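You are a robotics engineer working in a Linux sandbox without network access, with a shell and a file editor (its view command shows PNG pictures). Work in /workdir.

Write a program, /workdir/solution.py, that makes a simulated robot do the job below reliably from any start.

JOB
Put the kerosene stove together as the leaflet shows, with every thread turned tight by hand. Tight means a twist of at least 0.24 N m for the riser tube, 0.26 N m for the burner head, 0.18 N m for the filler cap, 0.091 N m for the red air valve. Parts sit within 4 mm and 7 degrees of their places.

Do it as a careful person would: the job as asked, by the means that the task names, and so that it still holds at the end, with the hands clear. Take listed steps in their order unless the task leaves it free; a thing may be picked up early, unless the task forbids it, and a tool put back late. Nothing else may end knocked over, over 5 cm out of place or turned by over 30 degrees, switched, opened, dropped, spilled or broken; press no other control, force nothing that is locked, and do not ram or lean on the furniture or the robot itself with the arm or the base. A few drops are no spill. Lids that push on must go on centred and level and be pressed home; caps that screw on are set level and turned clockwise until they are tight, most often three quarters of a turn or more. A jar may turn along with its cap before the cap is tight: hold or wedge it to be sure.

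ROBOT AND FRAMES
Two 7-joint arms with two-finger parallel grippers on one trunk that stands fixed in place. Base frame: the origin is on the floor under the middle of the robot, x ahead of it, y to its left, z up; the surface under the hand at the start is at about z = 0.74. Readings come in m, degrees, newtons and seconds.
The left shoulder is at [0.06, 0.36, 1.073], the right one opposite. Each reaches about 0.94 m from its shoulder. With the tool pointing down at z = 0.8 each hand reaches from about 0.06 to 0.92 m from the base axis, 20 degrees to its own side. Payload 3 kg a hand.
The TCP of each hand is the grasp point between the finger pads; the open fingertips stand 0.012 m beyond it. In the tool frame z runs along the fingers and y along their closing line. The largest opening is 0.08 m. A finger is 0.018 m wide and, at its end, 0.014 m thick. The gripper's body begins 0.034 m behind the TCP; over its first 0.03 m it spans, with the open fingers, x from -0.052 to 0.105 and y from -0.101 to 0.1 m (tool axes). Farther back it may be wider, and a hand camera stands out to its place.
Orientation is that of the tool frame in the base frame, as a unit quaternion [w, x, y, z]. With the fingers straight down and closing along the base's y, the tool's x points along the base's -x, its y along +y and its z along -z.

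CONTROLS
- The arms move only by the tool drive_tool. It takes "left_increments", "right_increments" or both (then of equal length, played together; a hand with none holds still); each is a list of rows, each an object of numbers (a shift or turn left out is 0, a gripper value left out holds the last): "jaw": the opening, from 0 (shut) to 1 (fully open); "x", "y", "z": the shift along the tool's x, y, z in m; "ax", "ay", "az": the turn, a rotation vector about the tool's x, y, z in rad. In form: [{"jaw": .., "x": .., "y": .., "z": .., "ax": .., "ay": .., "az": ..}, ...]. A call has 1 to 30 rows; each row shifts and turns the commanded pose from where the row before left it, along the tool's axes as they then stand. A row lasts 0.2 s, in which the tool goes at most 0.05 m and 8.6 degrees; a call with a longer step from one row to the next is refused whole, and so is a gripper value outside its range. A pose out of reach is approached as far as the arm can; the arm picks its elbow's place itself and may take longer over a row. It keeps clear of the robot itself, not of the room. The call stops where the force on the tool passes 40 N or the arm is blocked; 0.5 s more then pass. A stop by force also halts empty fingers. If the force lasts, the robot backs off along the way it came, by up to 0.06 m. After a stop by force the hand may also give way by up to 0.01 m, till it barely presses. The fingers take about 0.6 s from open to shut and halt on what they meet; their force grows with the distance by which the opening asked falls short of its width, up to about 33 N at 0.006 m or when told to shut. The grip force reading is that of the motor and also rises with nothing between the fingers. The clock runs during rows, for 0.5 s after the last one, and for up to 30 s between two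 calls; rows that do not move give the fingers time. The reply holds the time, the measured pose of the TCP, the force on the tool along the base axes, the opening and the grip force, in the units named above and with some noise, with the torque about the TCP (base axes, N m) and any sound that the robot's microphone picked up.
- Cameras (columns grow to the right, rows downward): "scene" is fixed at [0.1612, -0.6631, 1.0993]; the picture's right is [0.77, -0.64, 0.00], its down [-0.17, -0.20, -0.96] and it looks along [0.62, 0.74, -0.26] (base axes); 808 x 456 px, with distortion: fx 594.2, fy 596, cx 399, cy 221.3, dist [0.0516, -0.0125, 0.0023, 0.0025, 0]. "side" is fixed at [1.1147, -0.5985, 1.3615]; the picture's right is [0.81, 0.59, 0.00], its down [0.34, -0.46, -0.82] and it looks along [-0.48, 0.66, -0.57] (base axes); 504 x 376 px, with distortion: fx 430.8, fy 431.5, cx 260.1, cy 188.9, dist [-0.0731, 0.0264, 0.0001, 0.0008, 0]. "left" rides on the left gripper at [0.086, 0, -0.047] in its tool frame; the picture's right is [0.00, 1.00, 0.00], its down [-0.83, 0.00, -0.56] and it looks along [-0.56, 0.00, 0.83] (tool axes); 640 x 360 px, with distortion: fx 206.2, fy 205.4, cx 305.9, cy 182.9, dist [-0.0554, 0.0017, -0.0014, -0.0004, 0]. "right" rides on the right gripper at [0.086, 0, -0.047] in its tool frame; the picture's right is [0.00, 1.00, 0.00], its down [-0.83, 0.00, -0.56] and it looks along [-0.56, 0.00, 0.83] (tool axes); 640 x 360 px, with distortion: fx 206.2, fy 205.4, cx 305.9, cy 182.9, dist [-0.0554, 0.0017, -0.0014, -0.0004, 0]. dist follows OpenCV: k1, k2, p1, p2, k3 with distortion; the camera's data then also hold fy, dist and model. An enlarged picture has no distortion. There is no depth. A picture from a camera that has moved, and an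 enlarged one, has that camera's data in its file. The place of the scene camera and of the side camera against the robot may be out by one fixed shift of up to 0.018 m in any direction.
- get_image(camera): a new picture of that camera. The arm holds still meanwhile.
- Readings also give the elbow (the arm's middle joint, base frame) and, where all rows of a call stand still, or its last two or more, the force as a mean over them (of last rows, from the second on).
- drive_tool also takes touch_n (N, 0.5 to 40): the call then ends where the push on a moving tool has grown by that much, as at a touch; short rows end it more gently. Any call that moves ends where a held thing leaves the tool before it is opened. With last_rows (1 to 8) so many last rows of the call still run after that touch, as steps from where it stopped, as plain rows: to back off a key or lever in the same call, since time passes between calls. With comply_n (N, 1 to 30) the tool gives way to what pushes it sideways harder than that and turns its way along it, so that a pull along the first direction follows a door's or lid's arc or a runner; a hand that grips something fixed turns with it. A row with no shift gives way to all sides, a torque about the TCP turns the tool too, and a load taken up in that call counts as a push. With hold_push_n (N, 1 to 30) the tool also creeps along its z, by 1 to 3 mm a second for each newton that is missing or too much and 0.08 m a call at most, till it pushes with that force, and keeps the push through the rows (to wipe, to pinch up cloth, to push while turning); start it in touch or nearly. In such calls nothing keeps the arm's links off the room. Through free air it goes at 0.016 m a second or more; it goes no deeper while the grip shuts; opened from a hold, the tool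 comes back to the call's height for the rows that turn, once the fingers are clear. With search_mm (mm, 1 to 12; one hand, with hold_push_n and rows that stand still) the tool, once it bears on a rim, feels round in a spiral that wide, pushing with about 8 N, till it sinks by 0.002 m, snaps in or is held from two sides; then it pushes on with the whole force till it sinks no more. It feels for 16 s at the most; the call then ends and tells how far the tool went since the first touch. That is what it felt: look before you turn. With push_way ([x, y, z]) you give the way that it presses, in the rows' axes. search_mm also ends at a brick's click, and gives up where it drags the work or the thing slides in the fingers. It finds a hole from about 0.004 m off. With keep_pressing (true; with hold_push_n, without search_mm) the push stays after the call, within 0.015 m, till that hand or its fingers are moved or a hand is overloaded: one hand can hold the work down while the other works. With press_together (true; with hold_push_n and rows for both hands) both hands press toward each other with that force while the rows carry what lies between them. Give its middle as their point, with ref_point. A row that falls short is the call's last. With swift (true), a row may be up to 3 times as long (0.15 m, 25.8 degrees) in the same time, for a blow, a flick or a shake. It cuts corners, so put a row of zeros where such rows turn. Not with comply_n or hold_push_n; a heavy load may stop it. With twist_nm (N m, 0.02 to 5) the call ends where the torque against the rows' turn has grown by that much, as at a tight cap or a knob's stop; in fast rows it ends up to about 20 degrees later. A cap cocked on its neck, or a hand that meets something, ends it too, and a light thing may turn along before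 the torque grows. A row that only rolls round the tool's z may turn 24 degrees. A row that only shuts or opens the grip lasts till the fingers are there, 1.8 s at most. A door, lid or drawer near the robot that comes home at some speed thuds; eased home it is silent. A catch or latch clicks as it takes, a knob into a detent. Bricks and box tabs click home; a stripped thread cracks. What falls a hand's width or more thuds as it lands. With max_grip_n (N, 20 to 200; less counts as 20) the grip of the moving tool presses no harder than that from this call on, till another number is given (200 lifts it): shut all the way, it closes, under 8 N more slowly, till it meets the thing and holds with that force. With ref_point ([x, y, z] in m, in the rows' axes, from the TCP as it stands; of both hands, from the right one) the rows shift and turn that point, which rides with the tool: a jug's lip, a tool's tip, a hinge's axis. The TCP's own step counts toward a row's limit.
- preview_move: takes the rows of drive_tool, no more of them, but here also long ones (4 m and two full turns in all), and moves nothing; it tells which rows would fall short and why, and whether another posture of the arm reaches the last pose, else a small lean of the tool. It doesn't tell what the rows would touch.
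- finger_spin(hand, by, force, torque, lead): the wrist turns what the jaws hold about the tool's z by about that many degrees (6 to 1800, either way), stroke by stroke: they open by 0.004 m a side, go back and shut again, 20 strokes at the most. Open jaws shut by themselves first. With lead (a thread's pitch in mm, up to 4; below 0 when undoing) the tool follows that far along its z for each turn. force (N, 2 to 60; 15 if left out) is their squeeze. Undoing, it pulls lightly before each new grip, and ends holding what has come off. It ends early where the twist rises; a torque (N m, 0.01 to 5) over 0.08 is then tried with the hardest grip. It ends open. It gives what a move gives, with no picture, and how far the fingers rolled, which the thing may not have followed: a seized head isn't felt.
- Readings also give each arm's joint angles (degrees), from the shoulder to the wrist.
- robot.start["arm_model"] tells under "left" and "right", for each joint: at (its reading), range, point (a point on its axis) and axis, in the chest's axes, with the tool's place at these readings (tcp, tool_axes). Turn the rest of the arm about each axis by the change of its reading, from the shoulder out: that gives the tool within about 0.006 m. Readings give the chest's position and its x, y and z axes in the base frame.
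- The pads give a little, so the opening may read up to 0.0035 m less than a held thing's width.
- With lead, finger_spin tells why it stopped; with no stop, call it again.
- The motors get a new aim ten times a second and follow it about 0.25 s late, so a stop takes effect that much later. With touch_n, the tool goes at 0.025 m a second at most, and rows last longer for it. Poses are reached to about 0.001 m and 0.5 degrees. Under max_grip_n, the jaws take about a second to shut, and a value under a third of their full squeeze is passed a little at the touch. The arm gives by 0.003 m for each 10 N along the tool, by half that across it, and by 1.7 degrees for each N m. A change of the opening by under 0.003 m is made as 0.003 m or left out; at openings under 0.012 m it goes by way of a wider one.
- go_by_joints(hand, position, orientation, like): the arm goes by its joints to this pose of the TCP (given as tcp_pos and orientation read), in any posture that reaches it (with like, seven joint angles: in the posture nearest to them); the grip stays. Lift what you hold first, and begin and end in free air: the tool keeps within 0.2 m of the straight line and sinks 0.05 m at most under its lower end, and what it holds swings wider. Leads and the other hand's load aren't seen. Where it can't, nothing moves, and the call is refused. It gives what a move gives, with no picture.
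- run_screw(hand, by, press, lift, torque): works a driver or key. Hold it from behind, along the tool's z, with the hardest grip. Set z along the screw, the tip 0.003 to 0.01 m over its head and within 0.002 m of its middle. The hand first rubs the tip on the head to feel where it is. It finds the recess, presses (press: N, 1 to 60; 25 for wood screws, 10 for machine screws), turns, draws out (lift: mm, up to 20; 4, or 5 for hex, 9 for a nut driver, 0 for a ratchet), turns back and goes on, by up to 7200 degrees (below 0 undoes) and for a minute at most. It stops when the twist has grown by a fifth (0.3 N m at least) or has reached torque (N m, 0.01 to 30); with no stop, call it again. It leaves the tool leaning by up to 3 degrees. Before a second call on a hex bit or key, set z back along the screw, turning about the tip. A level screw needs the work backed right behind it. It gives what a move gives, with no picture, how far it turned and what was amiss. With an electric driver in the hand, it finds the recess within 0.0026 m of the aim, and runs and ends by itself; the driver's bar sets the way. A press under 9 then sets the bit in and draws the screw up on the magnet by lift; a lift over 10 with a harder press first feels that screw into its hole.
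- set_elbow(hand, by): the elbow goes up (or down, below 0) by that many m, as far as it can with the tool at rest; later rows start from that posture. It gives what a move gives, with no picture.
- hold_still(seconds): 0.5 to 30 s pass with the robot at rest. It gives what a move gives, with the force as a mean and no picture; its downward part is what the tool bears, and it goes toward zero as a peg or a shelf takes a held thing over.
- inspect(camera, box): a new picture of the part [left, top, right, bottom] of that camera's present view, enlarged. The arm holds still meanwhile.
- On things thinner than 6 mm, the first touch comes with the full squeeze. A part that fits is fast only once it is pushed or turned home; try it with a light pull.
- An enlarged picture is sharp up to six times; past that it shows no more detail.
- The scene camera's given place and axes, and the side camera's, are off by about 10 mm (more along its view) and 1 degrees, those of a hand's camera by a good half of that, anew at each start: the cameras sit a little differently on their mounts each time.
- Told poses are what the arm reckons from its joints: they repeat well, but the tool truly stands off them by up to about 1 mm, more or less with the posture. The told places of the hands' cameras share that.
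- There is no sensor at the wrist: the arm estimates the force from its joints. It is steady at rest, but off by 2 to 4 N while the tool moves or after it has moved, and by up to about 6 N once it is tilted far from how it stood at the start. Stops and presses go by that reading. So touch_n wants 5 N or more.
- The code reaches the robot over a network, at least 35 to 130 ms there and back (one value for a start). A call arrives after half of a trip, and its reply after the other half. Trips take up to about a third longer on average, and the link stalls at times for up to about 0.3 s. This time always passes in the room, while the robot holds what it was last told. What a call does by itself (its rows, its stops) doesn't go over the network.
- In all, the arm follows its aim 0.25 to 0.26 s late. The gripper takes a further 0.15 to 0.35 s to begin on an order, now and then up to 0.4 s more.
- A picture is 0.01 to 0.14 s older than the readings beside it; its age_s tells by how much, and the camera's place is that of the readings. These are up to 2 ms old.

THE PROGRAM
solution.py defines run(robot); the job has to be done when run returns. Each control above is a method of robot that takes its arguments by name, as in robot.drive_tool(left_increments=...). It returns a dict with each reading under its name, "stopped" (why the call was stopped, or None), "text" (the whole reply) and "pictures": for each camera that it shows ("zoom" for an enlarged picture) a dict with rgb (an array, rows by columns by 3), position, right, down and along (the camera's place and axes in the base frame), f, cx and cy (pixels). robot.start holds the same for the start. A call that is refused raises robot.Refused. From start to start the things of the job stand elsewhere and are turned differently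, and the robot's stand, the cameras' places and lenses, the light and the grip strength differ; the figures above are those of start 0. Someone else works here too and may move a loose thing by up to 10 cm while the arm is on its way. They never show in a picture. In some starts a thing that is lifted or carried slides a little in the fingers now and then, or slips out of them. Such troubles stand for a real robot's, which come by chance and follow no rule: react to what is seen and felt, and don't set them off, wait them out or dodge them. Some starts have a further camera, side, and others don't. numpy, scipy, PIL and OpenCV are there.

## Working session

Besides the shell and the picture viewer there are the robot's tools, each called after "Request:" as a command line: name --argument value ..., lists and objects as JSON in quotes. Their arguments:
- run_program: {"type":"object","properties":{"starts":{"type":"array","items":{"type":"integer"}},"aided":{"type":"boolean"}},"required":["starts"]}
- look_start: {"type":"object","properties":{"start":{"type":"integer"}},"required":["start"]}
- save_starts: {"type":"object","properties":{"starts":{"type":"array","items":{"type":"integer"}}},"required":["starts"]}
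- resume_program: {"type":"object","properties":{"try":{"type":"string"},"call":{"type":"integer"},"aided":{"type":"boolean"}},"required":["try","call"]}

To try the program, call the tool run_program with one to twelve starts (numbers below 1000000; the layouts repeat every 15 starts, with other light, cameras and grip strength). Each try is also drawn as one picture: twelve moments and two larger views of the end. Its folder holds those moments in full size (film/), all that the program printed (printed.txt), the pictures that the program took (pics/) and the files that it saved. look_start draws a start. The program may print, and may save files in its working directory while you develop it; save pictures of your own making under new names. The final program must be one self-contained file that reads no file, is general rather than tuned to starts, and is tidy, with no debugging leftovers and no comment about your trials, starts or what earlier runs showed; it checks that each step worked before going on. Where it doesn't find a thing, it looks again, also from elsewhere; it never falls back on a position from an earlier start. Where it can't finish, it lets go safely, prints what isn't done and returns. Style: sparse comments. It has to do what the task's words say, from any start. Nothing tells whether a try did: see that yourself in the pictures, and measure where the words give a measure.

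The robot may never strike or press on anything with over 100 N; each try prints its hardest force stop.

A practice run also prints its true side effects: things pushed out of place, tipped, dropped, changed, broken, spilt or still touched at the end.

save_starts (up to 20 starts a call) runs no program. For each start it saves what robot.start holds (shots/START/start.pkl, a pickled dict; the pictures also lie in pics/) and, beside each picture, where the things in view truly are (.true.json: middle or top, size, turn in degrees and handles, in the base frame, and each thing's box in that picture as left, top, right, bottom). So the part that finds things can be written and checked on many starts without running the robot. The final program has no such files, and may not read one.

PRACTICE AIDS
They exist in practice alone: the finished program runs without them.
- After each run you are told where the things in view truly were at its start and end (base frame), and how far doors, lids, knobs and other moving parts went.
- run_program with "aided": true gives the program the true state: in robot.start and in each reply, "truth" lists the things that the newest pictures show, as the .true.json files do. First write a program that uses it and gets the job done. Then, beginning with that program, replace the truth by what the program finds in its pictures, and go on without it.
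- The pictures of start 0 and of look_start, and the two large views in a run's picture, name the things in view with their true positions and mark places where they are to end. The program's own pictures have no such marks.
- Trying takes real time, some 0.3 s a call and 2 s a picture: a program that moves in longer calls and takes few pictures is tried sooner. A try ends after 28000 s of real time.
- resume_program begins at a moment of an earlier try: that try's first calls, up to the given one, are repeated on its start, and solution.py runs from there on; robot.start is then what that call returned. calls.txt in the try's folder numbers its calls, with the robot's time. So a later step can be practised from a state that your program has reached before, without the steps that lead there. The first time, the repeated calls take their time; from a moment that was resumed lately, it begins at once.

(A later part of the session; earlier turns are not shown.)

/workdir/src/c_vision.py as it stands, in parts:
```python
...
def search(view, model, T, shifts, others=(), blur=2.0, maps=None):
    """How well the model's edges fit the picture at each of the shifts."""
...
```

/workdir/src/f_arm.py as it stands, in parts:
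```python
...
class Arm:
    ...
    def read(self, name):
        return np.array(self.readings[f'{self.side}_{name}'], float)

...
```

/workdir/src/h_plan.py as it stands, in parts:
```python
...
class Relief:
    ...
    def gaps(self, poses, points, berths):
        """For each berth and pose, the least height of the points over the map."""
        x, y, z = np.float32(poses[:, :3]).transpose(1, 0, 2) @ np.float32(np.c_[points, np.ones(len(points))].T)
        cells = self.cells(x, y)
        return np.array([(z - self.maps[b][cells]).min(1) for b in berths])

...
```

Request:
run_program --starts '[75,76,77,78,79,80,81,82,83,84,85,86]' --aided true

```text
start 75: the program ran to its end; ended at 1432 s after 829 calls; force stops 0; side effects: gal riser on the floor; picture: runs/031_start75/film.png
truly, at the start (base frame, m): stove tank middle [0.661, 0.035, 0.798], turned 9.0 degrees; fuel strainer middle [0.607, 0.347, 0.751], turned -23.0 degrees; pump plunger middle [0.927, -0.201, 0.772], turned -29.0 degrees; copper spirit cup middle [0.837, -0.08, 0.746], turned -127.0 degrees; inner flame cap middle [0.748, -0.201, 0.747], turned -142.0 degrees; outer flame cap middle [0.806, 0.093, 0.753], turned 67.0 degrees; wind guard middle [0.655, -0.272, 0.757], turned 46.0 degrees; stove leg middle [0.822, -0.173, 0.828], turned -90.0 degrees; stove leg middle [0.822, -0.218, 0.828], turned -90.0 degrees; stove leg middle [0.822, -0.263, 0.828], turned -90.0 degrees; pan ring middle [0.77, 0.266, 0.747], turned 103.0 degrees; filler cap middle [0.748, 0.417, 0.756], turned -87.0 degrees; red air valve middle [0.598, 0.395, 0.746], turned 83.0 degrees; riser tube middle [0.66, -0.126, 0.753], turned 138.0 degrees; burner head middle [0.639, -0.362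, 0.77], turned 11.0 degrees; parts block middle [0.822, -0.273, 0.753], turned -90.0 degrees
truly, at the end (base frame, m): stove tank middle [0.658, 0.032, 0.798], turned 8.0 degrees; fuel strainer middle [0.615, 0.007, 0.837], turned 59.0 degrees; pump plunger middle [0.97, -0.172, 0.752], turned 60.0 degrees; copper spirit cup middle [0.837, -0.08, 0.746], turned -127.0 degrees; inner flame cap middle [0.748, -0.201, 0.747], turned -142.0 degrees; outer flame cap middle [0.806, 0.093, 0.753], turned 67.0 degrees; wind guard middle [0.655, -0.272, 0.757], turned 46.0 degrees; stove leg middle [0.825, -0.172, 0.828], turned -90.0 degrees; stove leg middle [0.825, -0.217, 0.828], turned -90.0 degrees; stove leg middle [0.825, -0.262, 0.828], turned -90.0 degrees; pan ring middle [0.77, 0.266, 0.747], turned 103.0 degrees; filler cap middle [0.615, 0.008, 0.845], turned 0.0 degrees; red air valve middle [0.615, 0.008, 0.861], turned 76.0 degrees; riser tube middle [0.314, 1.217, 0.013], turned -73.0 degrees; burner head middle [0.639, -0.362, 0.77], turned 11.0 degrees
Mishap: the plunger slipped out of the fingers.
Mishap: the plunger cannot be reached.
Mishap: the plunger cannot be reached.
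Mishap: the plunger cannot be reached.
Mishap: the riser tube slipped out of the fingers.
Mishap: the riser tube is not where it should be.
Mishap: the grip on the riser tube failed.
Mishap: the grip on the riser tube failed.
Not done: plunger, riser tube, spirit cup, burner head, inner flame cap, outer flame cap, wind guard, leg 1, leg 2, leg 3, pan ring.

start 76: the program ran to its end; ended at 2162 s after 1183 calls; force stops 0; side effects: none; picture: runs/031_start76/film.png
truly, at the start (base frame, m): stove tank middle [0.673, -0.028, 0.798], turned -6.0 degrees; fuel strainer middle [0.662, 0.118, 0.751], turned 45.0 degrees; pump plunger middle [0.837, -0.446, 0.772], turned -157.0 degrees; copper spirit cup middle [0.816, -0.045, 0.746], turned -155.0 degrees; inner flame cap middle [0.586, -0.222, 0.747], turned 35.0 degrees; outer flame cap middle [0.655, -0.267, 0.753], turned 172.0 degrees; wind guard middle [0.73, -0.197, 0.757], turned 87.0 degrees; stove leg middle [0.812, -0.214, 0.828], turned -91.0 degrees; stove leg middle [0.811, -0.259, 0.828], turned -91.0 degrees; stove leg middle [0.81, -0.304, 0.828], turned -91.0 degrees; pan ring middle [0.78, 0.297, 0.747], turned -47.0 degrees; filler cap middle [0.813, 0.041, 0.756], turned 152.0 degrees; red air valve middle [0.806, 0.119, 0.746], turned -84.0 degrees; riser tube middle [0.595, -0.277, 0.753], turned -106.0 degrees; burner head middle [0.862, -0.147, 0.77], turned 82.0 degrees
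truly, at the end (base frame, m): 
Mishap: the spirit cup slipped out of the fingers.
Mishap: the strainer slipped out of the fingers.
Mishap: the strainer is not to be seen.
Mishap: the strainer is not to be seen.
Mishap: the strainer is not to be seen.
Mishap: the filler cap slipped out of the fingers.
Mishap: the filler cap slipped out of the fingers.
Mishap: the air valve slipped out of the fingers.
Mishap: the riser tube slipped out of the fingers.
Mishap: something on the table has moved.
Mishap: something on the table has moved.
Mishap: something on the table has moved.
Not done: strainer, riser tube, spirit cup, burner head, inner flame cap, outer flame cap, wind guard, leg 1, leg 2, leg 3, pan ring.

start 77: the program ran to its end; ended at 1347 s after 767 calls; force stops 0; side effects: none; picture: runs/031_start77/film.png
truly, at the start (base frame, m): stove tank middle [0.701, 0.05, 0.798], turned -90.0 degrees; fuel strainer middle [0.77, 0.179, 0.751], turned -147.0 degrees; pump plunger middle [0.656, -0.107, 0.772], turned 53.0 degrees; copper spirit cup middle [0.73, -0.184, 0.746], turned -166.0 degrees; inner flame cap middle [0.764, -0.252, 0.747], turned 66.0 degrees; outer flame cap middle [0.762, -0.081, 0.753], turned -53.0 degrees; wind guard middle [0.848, -0.368, 0.757], turned -40.0 degrees; stove leg middle [0.876, -0.079, 0.828], turned -99.0 degrees; stove leg middle [0.868, -0.124, 0.828], turned -99.0 degrees; stove leg middle [0.861, -0.168, 0.828], turned -99.0 degrees; pan ring middle [0.777, 0.476, 0.747], turned 71.0 degrees; filler cap middle [0.632, 0.214, 0.756], turned -179.0 degrees; red air valve middle [0.841, 0.201, 0.746], turned -77.0 degrees; riser tube middle [0.581, 0.202, 0.753], turned -111.0 degrees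; burner head middle [0.652, -0.229, 0.77], turned 1.0 degrees
truly, at the end (base frame, m): stove tank middle [0.7, 0.051, 0.798], turned -90.0 degrees; fuel strainer middle [0.683, 0.098, 0.837], turned 153.0 degrees; pump plunger middle [0.667, -0.022, 0.85], turned -111.0 degrees; copper spirit cup middle [0.73, -0.184, 0.746], turned -166.0 degrees; inner flame cap middle [0.764, -0.252, 0.747], turned 66.0 degrees; outer flame cap middle [0.762, -0.081, 0.753], turned -53.0 degrees; wind guard middle [0.848, -0.368, 0.757], turned -40.0 degrees; stove leg middle [0.876, -0.079, 0.828], turned -99.0 degrees; stove leg middle [0.868, -0.124, 0.828], turned -99.0 degrees; stove leg middle [0.861, -0.168, 0.828], turned -99.0 degrees; pan ring middle [0.777, 0.476, 0.747], turned 71.0 degrees; filler cap middle [0.682, 0.098, 0.845], turned 109.0 degrees; red air valve middle [0.682, 0.098, 0.861], turned -18.0 degrees; riser tube middle [0.663, 0.252, 0.753], turned 104.0 degrees; burner head middle [0.652, -0.229, 0.77], turned 1.0 degrees
Mishap: the riser tube slipped out of the fingers.
Mishap: the riser tube does not go onto its seat.
Mishap: the riser tube does not go onto its seat.
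Mishap: the riser tube is not where it should be.
Not done: riser tube, spirit cup, burner head, inner flame cap, outer flame cap, wind guard, leg 1, leg 2, leg 3, pan ring.

start 78: the program ran to its end; ended at 1849 s after 1054 calls; force stops 0; side effects: gal riser on the floor; picture: runs/031_start78/film.png
truly, at the start (base frame, m): stove tank middle [0.812, 0.168, 0.798], turned -13.0 degrees; fuel strainer middle [0.62, 0.251, 0.751], turned -51.0 degrees; pump plunger middle [0.861, 0.006, 0.772], turned -130.0 degrees; copper spirit cup middle [0.616, -0.074, 0.746], turned -108.0 degrees; inner flame cap middle [0.819, -0.404, 0.747], turned -100.0 degrees; outer flame cap middle [0.627, 0.007, 0.753], turned 139.0 degrees; wind guard middle [0.734, -0.061, 0.757], turned -43.0 degrees; stove leg middle [0.82, -0.095, 0.828], turned -90.0 degrees; stove leg middle [0.82, -0.14, 0.828], turned -90.0 degrees; stove leg middle [0.82, -0.185, 0.828], turned -90.0 degrees; pan ring middle [0.78, 0.454, 0.747], turned 43.0 degrees; filler cap middle [0.674, 0.068, 0.756], turned 174.0 degrees; red air valve middle [0.602, 0.097, 0.746], turned 92.0 degrees; riser tube middle [0.709, -0.297, 0.753], turned -180.0 degrees; burner head middle [0.9, -0.12, 0.77], turned -82.0 degrees; parts block middle [0.82, -0.195, 0.753], turned -90.0 degrees
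truly, at the end (base frame, m): stove tank middle [0.776, 0.171, 0.798], turned -48.0 degrees; fuel strainer middle [0.732, 0.193, 0.837], turned 66.0 degrees; pump plunger middle [0.883, -0.143, 0.752], turned -169.0 degrees; copper spirit cup middle [0.616, -0.074, 0.746], turned -108.0 degrees; inner flame cap middle [0.893, -0.466, 0.747], turned -58.0 degrees; outer flame cap middle [0.627, 0.007, 0.753], turned 139.0 degrees; wind guard middle [0.734, -0.061, 0.757], turned -43.0 degrees; stove leg middle [0.82, -0.091, 0.828], turned -93.0 degrees; stove leg middle [0.82, -0.136, 0.828], turned -91.0 degrees; stove leg middle [0.82, -0.182, 0.828], turned -89.0 degrees; pan ring middle [0.78, 0.454, 0.747], turned 43.0 degrees; filler cap middle [0.732, 0.194, 0.845], turned 99.0 degrees; red air valve middle [0.732, 0.194, 0.861], turned 14.0 degrees; riser tube middle [0.987, -0.736, 0.013], turned -3.0 degrees; burner head middle [0.901, -0.12, 0.77], turned -80.0 degrees
Mishap: the plunger slipped out of the fingers.
Mishap: the fingers met something beside the plunger.
Mishap: the plunger cannot be reached.
Mishap: the plunger cannot be reached.
Mishap: the riser tube slipped out of the fingers.
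Mishap: the riser tube cannot be reached.
Mishap: the riser tube is not to be seen.
Mishap: the riser tube is not to be seen.
Not done: plunger, riser tube, spirit cup, burner head, inner flame cap, outer flame cap, wind guard, leg 1, leg 2, leg 3, pan ring.

start 79: the program ran to its end; ended at 2964 s after 1850 calls; force stops 0; side effects: none; picture: runs/031_start79/film.png
truly, at the start (base frame, m): stove tank middle [0.661, 0.106, 0.798], turned -89.0 degrees; fuel strainer middle [0.696, 0.362, 0.751], turned -28.0 degrees; pump plunger middle [0.729, -0.266, 0.772], turned 8.0 degrees; copper spirit cup middle [0.727, -0.36, 0.746], turned 50.0 degrees; inner flame cap middle [0.661, -0.077, 0.747], turned 74.0 degrees; outer flame cap middle [0.842, 0.199, 0.753], turned 95.0 degrees; wind guard middle [0.591, -0.22, 0.757], turned 178.0 degrees; stove leg middle [0.841, -0.104, 0.828], turned -98.0 degrees; stove leg middle [0.834, -0.149, 0.828], turned -98.0 degrees; stove leg middle [0.828, -0.193, 0.828], turned -98.0 degrees; pan ring middle [0.849, 0.457, 0.747], turned -66.0 degrees; filler cap middle [0.845, 0.13, 0.756], turned -2.0 degrees; red air valve middle [0.694, 0.259, 0.746], turned -124.0 degrees; riser tube middle [0.659, -0.134, 0.753], turned -48.0 degrees; burner head middle [0.883, 0.003, 0.77], turned 129.0 degrees
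truly, at the end (base frame, m): stove tank middle [0.692, 0.257, 0.798], turned -90.0 degrees; fuel strainer middle [0.674, 0.304, 0.837], turned 46.0 degrees; pump plunger middle [0.659, 0.184, 0.85], turned -87.0 degrees; copper spirit cup middle [0.7, 0.257, 0.86], turned 14.0 degrees; inner flame cap middle [0.701, 0.257, 0.915], turned -1.0 degrees; outer flame cap middle [0.701, 0.258, 0.915], turned -156.0 degrees; wind guard middle [0.7, 0.255, 0.908], turned 65.0 degrees; stove leg middle [0.743, 0.179, 0.868], turned 12.0 degrees; stove leg middle [0.841, 0.327, 0.746], turned 111.0 degrees; stove leg middle [0.612, 0.257, 0.868], turned -148.0 degrees; pan ring middle [0.694, 0.261, 0.904], turned -80.0 degrees; filler cap middle [0.674, 0.304, 0.845], turned 94.0 degrees; red air valve middle [0.674, 0.304, 0.861], turned -26.0 degrees; riser tube middle [0.701, 0.257, 0.849], turned 71.0 degrees; burner head middle [0.701, 0.257, 0.887], turned 59.0 degrees
Mishap: the arm was stopped: stopped in row 2 (left hand): the arm was blocked; the commanded pose is now the measured one.
Mishap: the riser tube slipped out of the fingers.
Mishap: the wind guard slipped out of the fingers.
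Mishap: the leg 2 slipped out of the fingers.
Mishap: the leg 2 cannot be reached.
Mishap: the leg 2 cannot be reached.
Mishap: the leg 2 cannot be reached.
Mishap: the pan ring slipped out of the fingers.
Mishap: the pan ring is not to be seen down on its seat.
Mishap: the pan ring is not to be seen down on its seat.
Mishap: the pan ring is not to be seen down on its seat.
Not done: leg 2, pan ring.

start 80: the program ran to its end; ended at 5939 s after 2846 calls; force stops 0; side effects: gal strainer on the floor; gal filler cap on the floor; gal leg1 was dropped, not set down; gal filler cap was dropped, not set down; picture: runs/031_start80/film.png
truly, at the start (base frame, m): stove tank middle [0.69, -0.044, 0.798], turned -2.0 degrees; fuel strainer middle [0.642, 0.355, 0.751], turned 36.0 degrees; pump plunger middle [0.706, -0.397, 0.772], turned -104.0 degrees; copper spirit cup middle [0.59, -0.198, 0.746], turned -43.0 degrees; inner flame cap middle [0.807, -0.16, 0.747], turned -90.0 degrees; outer flame cap middle [0.906, -0.117, 0.753], turned 154.0 degrees; wind guard middle [0.61, -0.391, 0.757], turned 68.0 degrees; stove leg middle [0.8, -0.238, 0.828], turned -93.0 degrees; stove leg middle [0.797, -0.283, 0.828], turned -93.0 degrees; stove leg middle [0.795, -0.327, 0.828], turned -93.0 degrees; pan ring middle [0.836, 0.348, 0.747], turned -11.0 degrees; filler cap middle [0.861, 0.035, 0.756], turned -93.0 degrees; red air valve middle [0.567, 0.336, 0.746], turned -75.0 degrees; riser tube middle [0.715, -0.27, 0.753], turned 10.0 degrees; burner head middle [0.804, -0.481, 0.77], turned 79.0 degrees
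truly, at the end (base frame, m): stove tank middle [0.69, 0.033, 0.798], turned -2.0 degrees; fuel strainer middle [0.434, 0.116, 0.01], turned -97.0 degrees; pump plunger middle [0.77, 0.0, 0.752], turned 131.0 degrees; copper spirit cup middle [0.647, 0.249, 0.746], turned -147.0 degrees; inner flame cap middle [0.69, 0.042, 0.915], turned -166.0 degrees; outer flame cap middle [0.69, 0.042, 0.915], turned 156.0 degrees; wind guard middle [0.69, 0.043, 0.907], turned -119.0 degrees; stove leg middle [0.768, 0.083, 0.868], turned -4.0 degrees; stove leg middle [0.684, 0.503, 0.746], turned -3.0 degrees; stove leg middle [0.787, -0.074, 0.746], turned -25.0 degrees; pan ring middle [0.789, 0.335, 0.747], turned -120.0 degrees; filler cap middle [0.791, -1.692, 0.017], turned 87.0 degrees; red air valve middle [0.643, 0.017, 0.844], turned 173.0 degrees; riser tube middle [0.69, 0.042, 0.849], turned 130.0 degrees; burner head middle [0.69, 0.042, 0.887], turned 73.0 degrees
Mishap: the spirit cup cannot be reached.
Mishap: the spirit cup cannot be reached.
Mishap: the spirit cup cannot be reached.
Mishap: the pan ring cannot be reached.
Mishap: the strainer slipped out of the fingers.
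Mishap: the strainer cannot be reached.
Mishap: the strainer cannot be reached.
Mishap: the strainer cannot be reached.
Mishap: the filler cap slipped out of the fingers.
Mishap: the filler cap cannot be reached.
Mishap: the filler cap cannot be reached.
Mishap: the filler cap is not where it should be.
Mishap: the air valve is not to be seen down on its seat.
Mishap: the grip on the air valve failed.
Mishap: the air valve is not to be seen down on its seat.
Mishap: the plunger slipped out of the fingers.
Mishap: the tank cannot be moved aside.
Mishap: the tank cannot be moved aside.
Mishap: the tank cannot be moved aside.
Mishap: the spirit cup cannot be reached.
Mishap: the spirit cup is not where it should be.
Mishap: the spirit cup slipped out of the fingers.
Mishap: the spirit cup cannot be reached.
Mishap: the outer flame cap slipped out of the fingers.
Mishap: the wind guard slipped out of the fingers.
Mishap: the wind guard slipped out of the fingers.
Mishap: the leg 2 slipped out of the fingers.
Mishap: the leg 2 slipped out of the fingers.
Mishap: the leg 2 is not to be seen down on its seat.
Mishap: the leg 2 slipped out of the fingers.
Mishap: the spirit cup cannot be reached.
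Mishap: the leg 2 slipped out of the fingers.
Mishap: the leg 3 slipped out of the fingers.
Mishap: the leg 3 cannot be reached.
Mishap: the leg 3 cannot be reached.
Mishap: the leg 3 cannot be reached.
Mishap: the pan ring does not go onto its seat.
Mishap: the pan ring cannot be reached.
Mishap: the pan ring cannot be reached.
Not done: strainer, filler cap, air valve, plunger, spirit cup, leg 2, leg 3, pan ring.

start 81: the program ran to its end; ended at 2721 s after 1678 calls; force stops 0; side effects: none; picture: runs/031_start81/film.png
truly, at the start (base frame, m): stove tank middle [0.618, 0.041, 0.796], turned 164.0 degrees; fuel strainer middle [0.599, 0.281, 0.751], turned 13.0 degrees; pump plunger middle [0.951, -0.335, 0.772], turned -61.0 degrees; copper spirit cup middle [0.607, -0.371, 0.746], turned 113.0 degrees; inner flame cap middle [0.837, 0.069, 0.747], turned -144.0 degrees; outer flame cap middle [0.706, -0.185, 0.753], turned 36.0 degrees; wind guard middle [0.603, -0.227, 0.757], turned 114.0 degrees; stove leg middle [0.792, -0.077, 0.828], turned -68.0 degrees; stove leg middle [0.809, -0.119, 0.828], turned -68.0 degrees; stove leg middle [0.826, -0.161, 0.828], turned -68.0 degrees; pan ring middle [0.75, 0.283, 0.747], turned 86.0 degrees; filler cap middle [0.832, 0.133, 0.756], turned 59.0 degrees; red air valve middle [0.618, 0.42, 0.746], turned 97.0 degrees; riser tube middle [0.701, -0.272, 0.753], turned -52.0 degrees; burner head middle [0.841, -0.358, 0.77], turned 75.0 degrees
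truly, at the end (base frame, m): stove tank middle [0.673, 0.087, 0.798], turned -161.0 degrees; fuel strainer middle [0.71, 0.119, 0.837], turned -85.0 degrees; pump plunger middle [0.593, 0.094, 0.85], turned -61.0 degrees; copper spirit cup middle [0.676, 0.078, 0.86], turned -69.0 degrees; inner flame cap middle [0.576, 0.121, 0.747], turned 80.0 degrees; outer flame cap middle [0.677, 0.079, 0.915], turned -93.0 degrees; wind guard middle [0.676, 0.079, 0.907], turned 3.0 degrees; stove leg middle [0.619, 0.012, 0.868], turned -172.0 degrees; stove leg middle [0.762, 0.062, 0.868], turned 20.0 degrees; stove leg middle [0.647, 0.161, 0.868], turned -138.0 degrees; pan ring middle [0.642, 0.194, 0.789], turned 33.0 degrees; filler cap middle [0.711, 0.119, 0.845], turned -159.0 degrees; red air valve middle [0.711, 0.119, 0.861], turned -177.0 degrees; riser tube middle [0.676, 0.078, 0.849], turned 146.0 degrees; burner head middle [0.676, 0.078, 0.887], turned -90.0 degrees
Mishap: the strainer slipped out of the fingers.
Mishap: the filler cap slipped out of the fingers.
Mishap: the wind guard slipped out of the fingers.
Mishap: the filler cap slipped out of the fingers.
Mishap: the air valve slipped out of the fingers.
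Mishap: the riser tube slipped out of the fingers.
Mishap: the inner flame cap slipped out of the fingers.
Mishap: the inner flame cap cannot be reached.
Mishap: the inner flame cap cannot be reached.
Mishap: the inner flame cap cannot be reached.
Mishap: the wind guard slipped out of the fingers.
Mishap: the fingers met something beside the wind guard.
Mishap: the wind guard is not where it should be.
Mishap: the wind guard slipped out of the fingers.
Mishap: the leg 1 slipped out of the fingers.
Mishap: the leg 1 is not where it should be.
Mishap: the pan ring slipped out of the fingers.
Mishap: something on the table has moved.
Mishap: something on the table has moved.
Mishap: the pan ring cannot be reached.
Not done: inner flame cap, pan ring.

start 82: the program ran to its end; ended at 2256 s after 1391 calls; force stops 0; side effects: none; picture: runs/031_start82/film.png
truly, at the start (base frame, m): stove tank middle [0.751, 0.192, 0.798], turned 175.0 degrees; fuel strainer middle [0.621, 0.173, 0.751], turned -176.0 degrees; pump plunger middle [0.694, 0.054, 0.772], turned -77.0 degrees; copper spirit cup middle [0.724, -0.234, 0.746], turned 177.0 degrees; inner flame cap middle [0.629, 0.02, 0.747], turned -93.0 degrees; outer flame cap middle [0.707, -0.029, 0.753], turned 59.0 degrees; wind guard middle [0.637, -0.188, 0.757], turned 128.0 degrees; stove leg middle [0.82, 0.005, 0.828], turned -90.0 degrees; stove leg middle [0.82, -0.04, 0.828], turned -90.0 degrees; stove leg middle [0.82, -0.085, 0.828], turned -90.0 degrees; pan ring middle [0.764, 0.432, 0.747], turned -95.0 degrees; filler cap middle [0.688, 0.597, 0.756], turned 112.0 degrees; red air valve middle [0.639, 0.486, 0.746], turned 78.0 degrees; riser tube middle [0.601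, 0.245, 0.753], turned 53.0 degrees; burner head middle [0.919, -0.111, 0.77], turned 116.0 degrees; parts block middle [0.82, -0.095, 0.753], turned -90.0 degrees
truly, at the end (base frame, m): 
Mishap: the strainer slipped out of the fingers.
Mishap: the strainer is not where it should be.
Mishap: the strainer is not where it should be.
Mishap: the strainer is not where it should be.
Mishap: the grip on the filler cap failed.
Mishap: something on the table has moved.
Mishap: there is no room to turn the air valve.
Mishap: there is no room to turn the air valve.
Mishap: there is no room to turn the air valve.
Mishap: the riser tube slipped out of the fingers.
Mishap: the inner flame cap slipped out of the fingers.
Mishap: the outer flame cap slipped out of the fingers.
Mishap: the pan ring slipped out of the fingers.
Not done: strainer, air valve.

start 83: the program ran to its end; ended at 1801 s after 1154 calls; force stops 0; side effects: none; picture: runs/031_start83/film.png
truly, at the start (base frame, m): stove tank middle [0.8, 0.077, 0.798], turned -177.0 degrees; fuel strainer middle [0.576, -0.018, 0.751], turned -105.0 degrees; pump plunger middle [0.919, -0.319, 0.772], turned 53.0 degrees; copper spirit cup middle [0.656, -0.027, 0.746], turned 35.0 degrees; inner flame cap middle [0.636, 0.165, 0.747], turned -48.0 degrees; outer flame cap middle [0.605, -0.211, 0.753], turned -51.0 degrees; wind guard middle [0.893, -0.232, 0.757], turned -74.0 degrees; stove leg middle [0.725, -0.138, 0.828], turned -97.0 degrees; stove leg middle [0.72, -0.183, 0.828], turned -97.0 degrees; stove leg middle [0.714, -0.228, 0.828], turned -97.0 degrees; pan ring middle [0.772, 0.4, 0.747], turned 16.0 degrees; filler cap middle [0.657, 0.229, 0.756], turned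 45.0 degrees; red air valve middle [0.591, 0.336, 0.746], turned -16.0 degrees; riser tube middle [0.725, 0.206, 0.753], turned 176.0 degrees; burner head middle [0.87, -0.104, 0.77], turned -99.0 degrees; parts block middle [0.713, -0.237, 0.753], turned -97.0 degrees
truly, at the end (base frame, m): stove tank middle [0.705, 0.001, 0.798], turned -141.0 degrees; fuel strainer middle [0.73, 0.044, 0.837], turned -82.0 degrees; pump plunger middle [0.627, -0.019, 0.85], turned -128.0 degrees; copper spirit cup middle [0.711, -0.007, 0.86], turned 114.0 degrees; inner flame cap middle [0.71, -0.005, 0.915], turned 140.0 degrees; outer flame cap middle [0.71, -0.006, 0.915], turned 138.0 degrees; wind guard middle [0.71, -0.006, 0.907], turned 24.0 degrees; stove leg middle [0.678, -0.088, 0.868], turned -78.0 degrees; stove leg middle [0.797, 0.006, 0.868], turned -7.0 degrees; stove leg middle [0.656, 0.063, 0.868], turned -141.0 degrees; pan ring middle [0.706, -0.017, 0.947], turned -22.0 degrees; filler cap middle [0.73, 0.044, 0.845], turned -54.0 degrees; red air valve middle [0.73, 0.044, 0.861], turned -9.0 degrees; riser tube middle [0.71, -0.006, 0.849], turned 68.0 degrees; burner head middle [0.71, -0.006, 0.887], turned 12.0 degrees
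Mishap: the riser tube slipped out of the fingers.
The stove is put together.

start 84: the program ran to its end; ended at 3032 s after 1924 calls; force stops 0; side effects: gal riser was dropped, not set down; gal pan ring was dropped, not set down; gal filler cap was dropped, not set down; picture: runs/031_start84/film.png
truly, at the start (base frame, m): stove tank middle [0.658, 0.142, 0.798], turned 176.0 degrees; fuel strainer middle [0.605, 0.566, 0.751], turned 168.0 degrees; pump plunger middle [0.885, -0.126, 0.772], turned -78.0 degrees; copper spirit cup middle [0.804, 0.128, 0.746], turned -17.0 degrees; inner flame cap middle [0.681, -0.023, 0.747], turned -36.0 degrees; outer flame cap middle [0.618, -0.009, 0.753], turned -108.0 degrees; wind guard middle [0.688, -0.204, 0.757], turned 95.0 degrees; stove leg middle [0.811, -0.007, 0.828], turned -98.0 degrees; stove leg middle [0.805, -0.052, 0.828], turned -98.0 degrees; stove leg middle [0.799, -0.096, 0.828], turned -98.0 degrees; pan ring middle [0.802, 0.556, 0.747], turned 87.0 degrees; filler cap middle [0.841, 0.224, 0.756], turned -171.0 degrees; red air valve middle [0.614, 0.318, 0.746], turned -146.0 degrees; riser tube middle [0.762, 0.296, 0.753], turned 23.0 degrees; burner head middle [0.904, 0.073, 0.77], turned -38.0 degrees; parts block middle [0.798, -0.106, 0.753], turned -98.0 degrees
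truly, at the end (base frame, m): stove tank middle [0.625, 0.139, 0.798], turned -150.0 degrees; fuel strainer middle [0.655, 0.178, 0.837], turned 143.0 degrees; pump plunger middle [0.545, 0.13, 0.85], turned -71.0 degrees; copper spirit cup middle [0.63, 0.131, 0.86], turned 32.0 degrees; outer flame cap middle [0.629, 0.131, 0.915], turned 91.0 degrees; wind guard middle [0.629, 0.13, 0.907], turned 164.0 degrees; stove leg middle [0.585, 0.053, 0.868], turned -3.0 degrees; stove leg middle [0.689, 0.015, 0.746], turned -97.0 degrees; stove leg middle [0.583, 0.206, 0.868], turned 177.0 degrees; pan ring middle [0.615, 0.117, 0.922], turned -40.0 degrees; filler cap middle [0.656, 0.178, 0.845], turned -147.0 degrees; red air valve middle [0.656, 0.178, 0.861], turned -38.0 degrees; riser tube middle [0.629, 0.131, 0.849], turned 179.0 degrees; burner head middle [0.629, 0.131, 0.887], turned -9.0 degrees
Mishap: the filler cap slipped out of the fingers.
Mishap: the riser tube slipped out of the fingers.
Mishap: the spirit cup slipped out of the fingers.
Mishap: the inner flame cap slipped out of the fingers.
Mishap: the outer flame cap slipped out of the fingers.
Mishap: the wind guard slipped out of the fingers.
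Mishap: the leg 2 slipped out of the fingers.
Mishap: the leg 2 cannot be reached.
Mishap: the leg 2 cannot be reached.
Mishap: the leg 2 cannot be reached.
Mishap: the pan ring slipped out of the fingers.
Mishap: the pan ring is not to be seen down on its seat.
Mishap: the pan ring is not to be seen down on its seat.
Mishap: the pan ring cannot be reached.
Not done: leg 2, pan ring.

start 85: the program ran to its end; ended at 1303 s after 798 calls; force stops 0; side effects: none; picture: runs/031_start85/film.png
truly, at the start (base frame, m): stove tank middle [0.704, 0.174, 0.798], turned 97.0 degrees; fuel strainer middle [0.664, -0.056, 0.751], turned -69.0 degrees; pump plunger middle [0.779, -0.201, 0.772], turned -77.0 degrees; copper spirit cup middle [0.63, 0.007, 0.746], turned -162.0 degrees; inner flame cap middle [0.889, -0.09, 0.747], turned 23.0 degrees; outer flame cap middle [0.631, -0.213, 0.753], turned 141.0 degrees; wind guard middle [0.776, -0.002, 0.757], turned 105.0 degrees; stove leg middle [0.82, -0.095, 0.828], turned -90.0 degrees; stove leg middle [0.82, -0.14, 0.828], turned -90.0 degrees; stove leg middle [0.82, -0.185, 0.828], turned -90.0 degrees; pan ring middle [0.809, 0.469, 0.747], turned 152.0 degrees; filler cap middle [0.641, 0.335, 0.756], turned -171.0 degrees; red air valve middle [0.601, 0.42, 0.746], turned 120.0 degrees; riser tube middle [0.865, 0.214, 0.753], turned 51.0 degrees; burner head middle [0.72, -0.345, 0.77], turned 157.0 degrees; parts block middle [0.82, -0.195, 0.753], turned -90.0 degrees
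truly, at the end (base frame, m): stove tank middle [0.704, 0.174, 0.798], turned 97.0 degrees; fuel strainer middle [0.732, 0.122, 0.851], turned -89.0 degrees; pump plunger middle [0.729, 0.25, 0.85], turned -160.0 degrees; copper spirit cup middle [0.63, 0.007, 0.746], turned -162.0 degrees; inner flame cap middle [0.889, -0.09, 0.747], turned 23.0 degrees; outer flame cap middle [0.631, -0.213, 0.753], turned 141.0 degrees; wind guard middle [0.776, -0.002, 0.757], turned 105.0 degrees; stove leg middle [0.82, -0.095, 0.828], turned -90.0 degrees; stove leg middle [0.82, -0.14, 0.828], turned -90.0 degrees; stove leg middle [0.82, -0.185, 0.828], turned -90.0 degrees; pan ring middle [0.809, 0.469, 0.747], turned 152.0 degrees; filler cap middle [0.729, 0.123, 0.859], turned 37.0 degrees; red air valve middle [0.614, -0.134, 0.748], turned 29.0 degrees; riser tube middle [0.955, 0.007, 0.753], turned -21.0 degrees; burner head middle [0.72, -0.345, 0.77], turned 157.0 degrees
Mishap: the strainer slipped out of the fingers.
Mishap: something on the table has moved.
Mishap: the filler cap does not go onto its seat.
Mishap: the filler cap does not go onto its seat.
Mishap: the filler cap is not to be seen down on its seat.
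Mishap: the air valve slipped out of the fingers.
Mishap: the air valve has turned in the fingers.
Mishap: the grip on the air valve failed.
Mishap: the air valve is not where it should be.
Mishap: the tank has moved.
Mishap: the plunger slipped out of the fingers.
Mishap: the riser tube slipped out of the fingers.
Mishap: the riser tube cannot be reached.
Mishap: the riser tube cannot be reached.
Mishap: the riser tube cannot be reached.
Not done: filler cap, air valve, riser tube, spirit cup, burner head, inner flame cap, outer flame cap, wind guard, leg 1, leg 2, leg 3, pan ring.

start 86: the program ran to its end; ended at 3724 s after 2334 calls; force stops 0; side effects: gal air valve on the floor; gal pan ring was dropped, not set down; gal leg2 was dropped, not set down; gal leg0 was dropped, not set down; picture: runs/031_start86/film.png
truly, at the start (base frame, m): stove tank middle [0.705, -0.051, 0.798], turned -92.0 degrees; fuel strainer middle [0.668, 0.197, 0.751], turned 66.0 degrees; pump plunger middle [0.726, -0.225, 0.772], turned -87.0 degrees; copper spirit cup middle [0.672, -0.491, 0.746], turned 44.0 degrees; inner flame cap middle [0.841, -0.185, 0.747], turned 151.0 degrees; outer flame cap middle [0.928, -0.303, 0.753], turned -3.0 degrees; wind guard middle [0.641, -0.245, 0.757], turned 104.0 degrees; stove leg middle [0.821, -0.259, 0.828], turned -85.0 degrees; stove leg middle [0.825, -0.304, 0.828], turned -85.0 degrees; stove leg middle [0.829, -0.349, 0.828], turned -85.0 degrees; pan ring middle [0.792, 0.169, 0.747], turned 180.0 degrees; filler cap middle [0.755, 0.35, 0.756], turned -106.0 degrees; red air valve middle [0.645, 0.276, 0.746], turned 93.0 degrees; riser tube middle [0.572, 0.06, 0.753], turned -109.0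 degrees; burner head middle [0.665, -0.347, 0.77], turned 88.0 degrees
truly, at the end (base frame, m): stove tank middle [0.705, -0.05, 0.798], turned -92.0 degrees; fuel strainer middle [0.689, -0.003, 0.837], turned 4.0 degrees; pump plunger middle [0.669, -0.121, 0.85], turned 48.0 degrees; copper spirit cup middle [0.715, -0.051, 0.86], turned -59.0 degrees; inner flame cap middle [0.715, -0.05, 0.915], turned -30.0 degrees; outer flame cap middle [0.715, -0.05, 0.915], turned -145.0 degrees; wind guard middle [0.715, -0.051, 0.907], turned -13.0 degrees; stove leg middle [0.757, -0.128, 0.868], turned 166.0 degrees; stove leg middle [0.761, 0.024, 0.868], turned 74.0 degrees; stove leg middle [0.142, -0.134, 0.052], turned 107.0 degrees; pan ring middle [0.706, -0.064, 0.905], turned 53.0 degrees; filler cap middle [0.689, -0.002, 0.845], turned 74.0 degrees; red air valve middle [1.157, -0.067, 0.006], turned 21.0 degrees; riser tube middle [0.714, -0.05, 0.849], turned -80.0 degrees; burner head middle [0.714, -0.05, 0.887], turned 96.0 degrees
Mishap: the air valve slipped out of the fingers.
Mishap: the air valve is not to be seen.
Mishap: the air valve is not to be seen.
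Mishap: the air valve is not to be seen.
Mishap: the spirit cup slipped out of the fingers.
Mishap: the outer flame cap slipped out of the fingers.
Mishap: the wind guard slipped out of the fingers.
Mishap: the leg 1 slipped out of the fingers.
Mishap: the leg 1 slipped out of the fingers.
Mishap: the leg 3 slipped out of the fingers.
Mishap: the leg 3 cannot be reached.
Mishap: the grip on the leg 3 failed.
Mishap: the fingers met something beside the leg 3.
Mishap: the pan ring slipped out of the fingers.
Mishap: the pan ring is not to be seen down on its seat.
Mishap: the pan ring does not go onto its seat.
Mishap: the pan ring is not to be seen down on its seat.
Not done: air valve, leg 3, pan ring.
```

```bash
cd /workdir
python3 - <<'E'
import re,glob
for f in sorted(glob.glob('runs/031_*/log.txt')):
    L=open(f).read().split('\n'); print(f.split('/')[1])
    for i,l in enumerate(L):
        m=re.search(r'#(\d+) .*CHAOS (.*?) \[(.*?)\] tank \[(.*?)\]',l)
        if not m: continue
        name=m[2]; p=[round(float(x)) for x in m[3].split()]; t=[round(float(x)) for x in m[4].split()]
        found='?'; res=[]
        for k in L[i+2:]:
            if 'CHECKPOINT carry_out' in k or 'CHECKPOINT park' in k or 'CHECKPOINT return' in k: break
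            b=re.search(r"blob .*\('%s', ([\d.]+), \(\[(.*?)\]\), (\d+)"%name,k)
            if b and found=='?': found='blob %s t%s'%([round(float(x)) for x in b[2].split(',')],b[3])
            if found=='?' and ' take '+name in k: found='hunt'
            if 'GAVE UP' in k: res.append('GAVE UP '+k.split(name)[-1])
        print(f'   #{m[1]} {name} from {p[0]-t[0]},{p[1]-t[1]},{p[2]-740} tank {t} -> {found}',*res)
E
```

```text
031_start75
   #410 plunger from 224,-168,141 tank [658, 44] -> blob [974, -172, 752] t83 GAVE UP  [(970, -172, 752, 90)] 
   #511 riser tube from 12,-129,173 tank [658, 44] -> hunt GAVE UP  [(314, 1217, 13, 90)] 
031_start76
   #115 strainer from -20,78,141 tank [673, -20] -> ? GAVE UP  [(582, 251, 755, 163)] 
   #579 filler cap from 60,11,158 tank [674, -20] -> blob [799, -22, 753] t151
   #820 air valve from 40,46,199 tank [675, -7] -> blob [755, 120, 745] t90
   #1041 riser tube from 1,1,235 tank [674, -8] -> blob [765, 124, 754] t90 GAVE UP  [(595, -277, 753, 90)] 
031_start77
   #445 riser tube from 0,0,182 tank [708, 49] -> hunt GAVE UP  [(663, 252, 753, 90)] 
031_start78
   #400 plunger from 34,-128,151 tank [783, 177] -> blob [886, -144, 751] t80 GAVE UP  [(883, -143, 752, 90)] 
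   #604 riser tube from -52,-469,230 tank [783, 177] -> ? GAVE UP  [(987, -736, 13, 90)] 
031_start79
   #661 riser tube from 47,-120,158 tank [669, 136] -> blob [748, 40, 752] t90
   #1146 wind guard from -23,-337,241 tank [701, 256] -> blob [679, -81, 755] t0
   #1259 leg 2 from 71,61,190 tank [700, 257] -> blob [774, 325, 747] t89 GAVE UP  [(745, 181, 868, 0), (827, 353, 746, 89), (828, -194, 828, 0)] 
   #1375 pan ring from 141,146,248 tank [699, 257] -> blob [836, 415, 752] t3 GAVE UP  [(694, 261, 904, 48)] 
031_start80
   #255 strainer from -41,-1,142 tank [691, 42] -> ? GAVE UP  [(434, 116, 10, 75)] 
   #885 filler cap from -33,-5,159 tank [691, 42] -> hunt GAVE UP  [(791, -1692, 17, 90)] 
   #1792 plunger from 88,-262,216 tank [692, 42] -> blob [773, 5, 748] t88 GAVE UP  [(770, 0, 752, 90)] 
   #2327 wind guard from 9,-32,238 tank [691, 42] -> blob [916, -154, 755] t0
   #2477 leg 2 from 4,-54,307 tank [691, 42] -> blob [744, -110, 746] t88 GAVE UP  [(768, 83, 868, 0), (684, 503, 746, 89), (797, -328, 828, 0)] 
   #2729 leg 3 from 56,-196,183 tank [693, 42] -> blob [790, -73, 744] t88 GAVE UP  [(768, 83, 868, 0), (684, 503, 746, 89), (787, -74, 746, 89)] 
031_start81
   #154 strainer from 25,194,148 tank [664, -43] -> blob [694, 161, 750] t76
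   #233 filler cap from 62,23,160 tank [664, -42] -> blob [746, 10, 752] t151
   #794 riser tube from 45,-28,159 tank [631, -178] -> blob [759, -119, 761] t1
   #1124 inner flame cap from -59,106,195 tank [674, 78] -> blob [576, 119, 747] t0 GAVE UP  [(576, 121, 747, 0)] 
   #1200 wind guard from 79,-151,236 tank [674, 78] -> blob [749, -77, 769] t89
   #1339 leg 1 from -57,-67,187 tank [674, 78] -> hunt
   #1632 pan ring from 16,94,247 tank [674, 77] -> blob [640, 193, 750] t1 GAVE UP  [(642, 194, 789, 29)] 
031_start82
   #278 strainer from -39,64,163 tank [705, 91] -> blob [858, 274, 749] t0 GAVE UP  [(853, 263, 759, 157)] 
   #667 riser tube from -18,91,183 tank [707, 94] -> blob [689, 183, 761] t1
   #1037 inner flame cap from 9,-117,217 tank [694, -40] -> blob [726, -186, 751] t90
   #1109 outer flame cap from -34,369,229 tank [693, -41] -> blob [668, 325, 752] t0
   #1340 pan ring from 88,438,248 tank [693, -39] -> blob [779, 398, 747] t0
031_start83
   #554 riser tube from 36,142,181 tank [710, -6] -> blob [747, 134, 760] t0
031_start84
   #289 filler cap from 103,52,165 tank [630, 133] -> blob [734, 185, 754] t0
   #774 spirit cup from 34,36,167 tank [630, 133] -> blob [782, 56, 744] t0
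   #976 inner flame cap from 15,-25,215 tank [629, 132] -> blob [709, -107, 749] t179
   #1064 outer flame cap from 2,-61,228 tank [630, 129] -> blob [611, -50, 752] t0
   #1130 wind guard from 23,-44,236 tank [629, 129] -> blob [728, -55, 755] t0
   #1238 leg 2 from 158,-132,186 tank [630, 133] -> blob [690, 12, 745] t89 GAVE UP  [(586, 54, 868, 0), (689, 15, 746, 89), (801, -94, 828, 0)] 
   #1327 pan ring from 68,114,247 tank [629, 129] -> hunt GAVE UP  [(615, 117, 922, 48)] 
031_start85
   #111 strainer from -22,-208,142 tank [696, 171] -> blob [648, -74, 749] t0
   #510 air valve from 4,91,169 tank [697, 172] -> blob [634, 319, 745] t90 GAVE UP  [(728, 126, 899, 0)] 
   #716 riser tube from 38,58,199 tank [696, 173] -> blob [957, 5, 751] t90 GAVE UP  [(955, 7, 753, 90)] 
031_start86
   #259 air valve from -61,97,137 tank [714, -51] -> ? GAVE UP  [(1157, -67, 6, 90)] 
   #847 spirit cup from 19,-238,169 tank [714, -52] -> blob [735, -294, 745] t0
   #1148 outer flame cap from 27,-20,222 tank [714, -51] -> blob [780, -202, 756] t179
   #1264 wind guard from -32,-119,240 tank [714, -52] -> blob [685, -172, 757] t0
   #1332 leg 1 from 100,-176,187 tank [713, -52] -> blob [750, -259, 746] t89
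   #1533 leg 3 from -65,-20,269 tank [714, -52] -> hunt GAVE UP  [(753, -128, 868, 1), (761, 24, 868, 0), (142, -134, 52, 89)] 
   #1908 pan ring from 42,90,249 tank [714, -52] -> hunt GAVE UP  [(706, -64, 905, 58)] 
```

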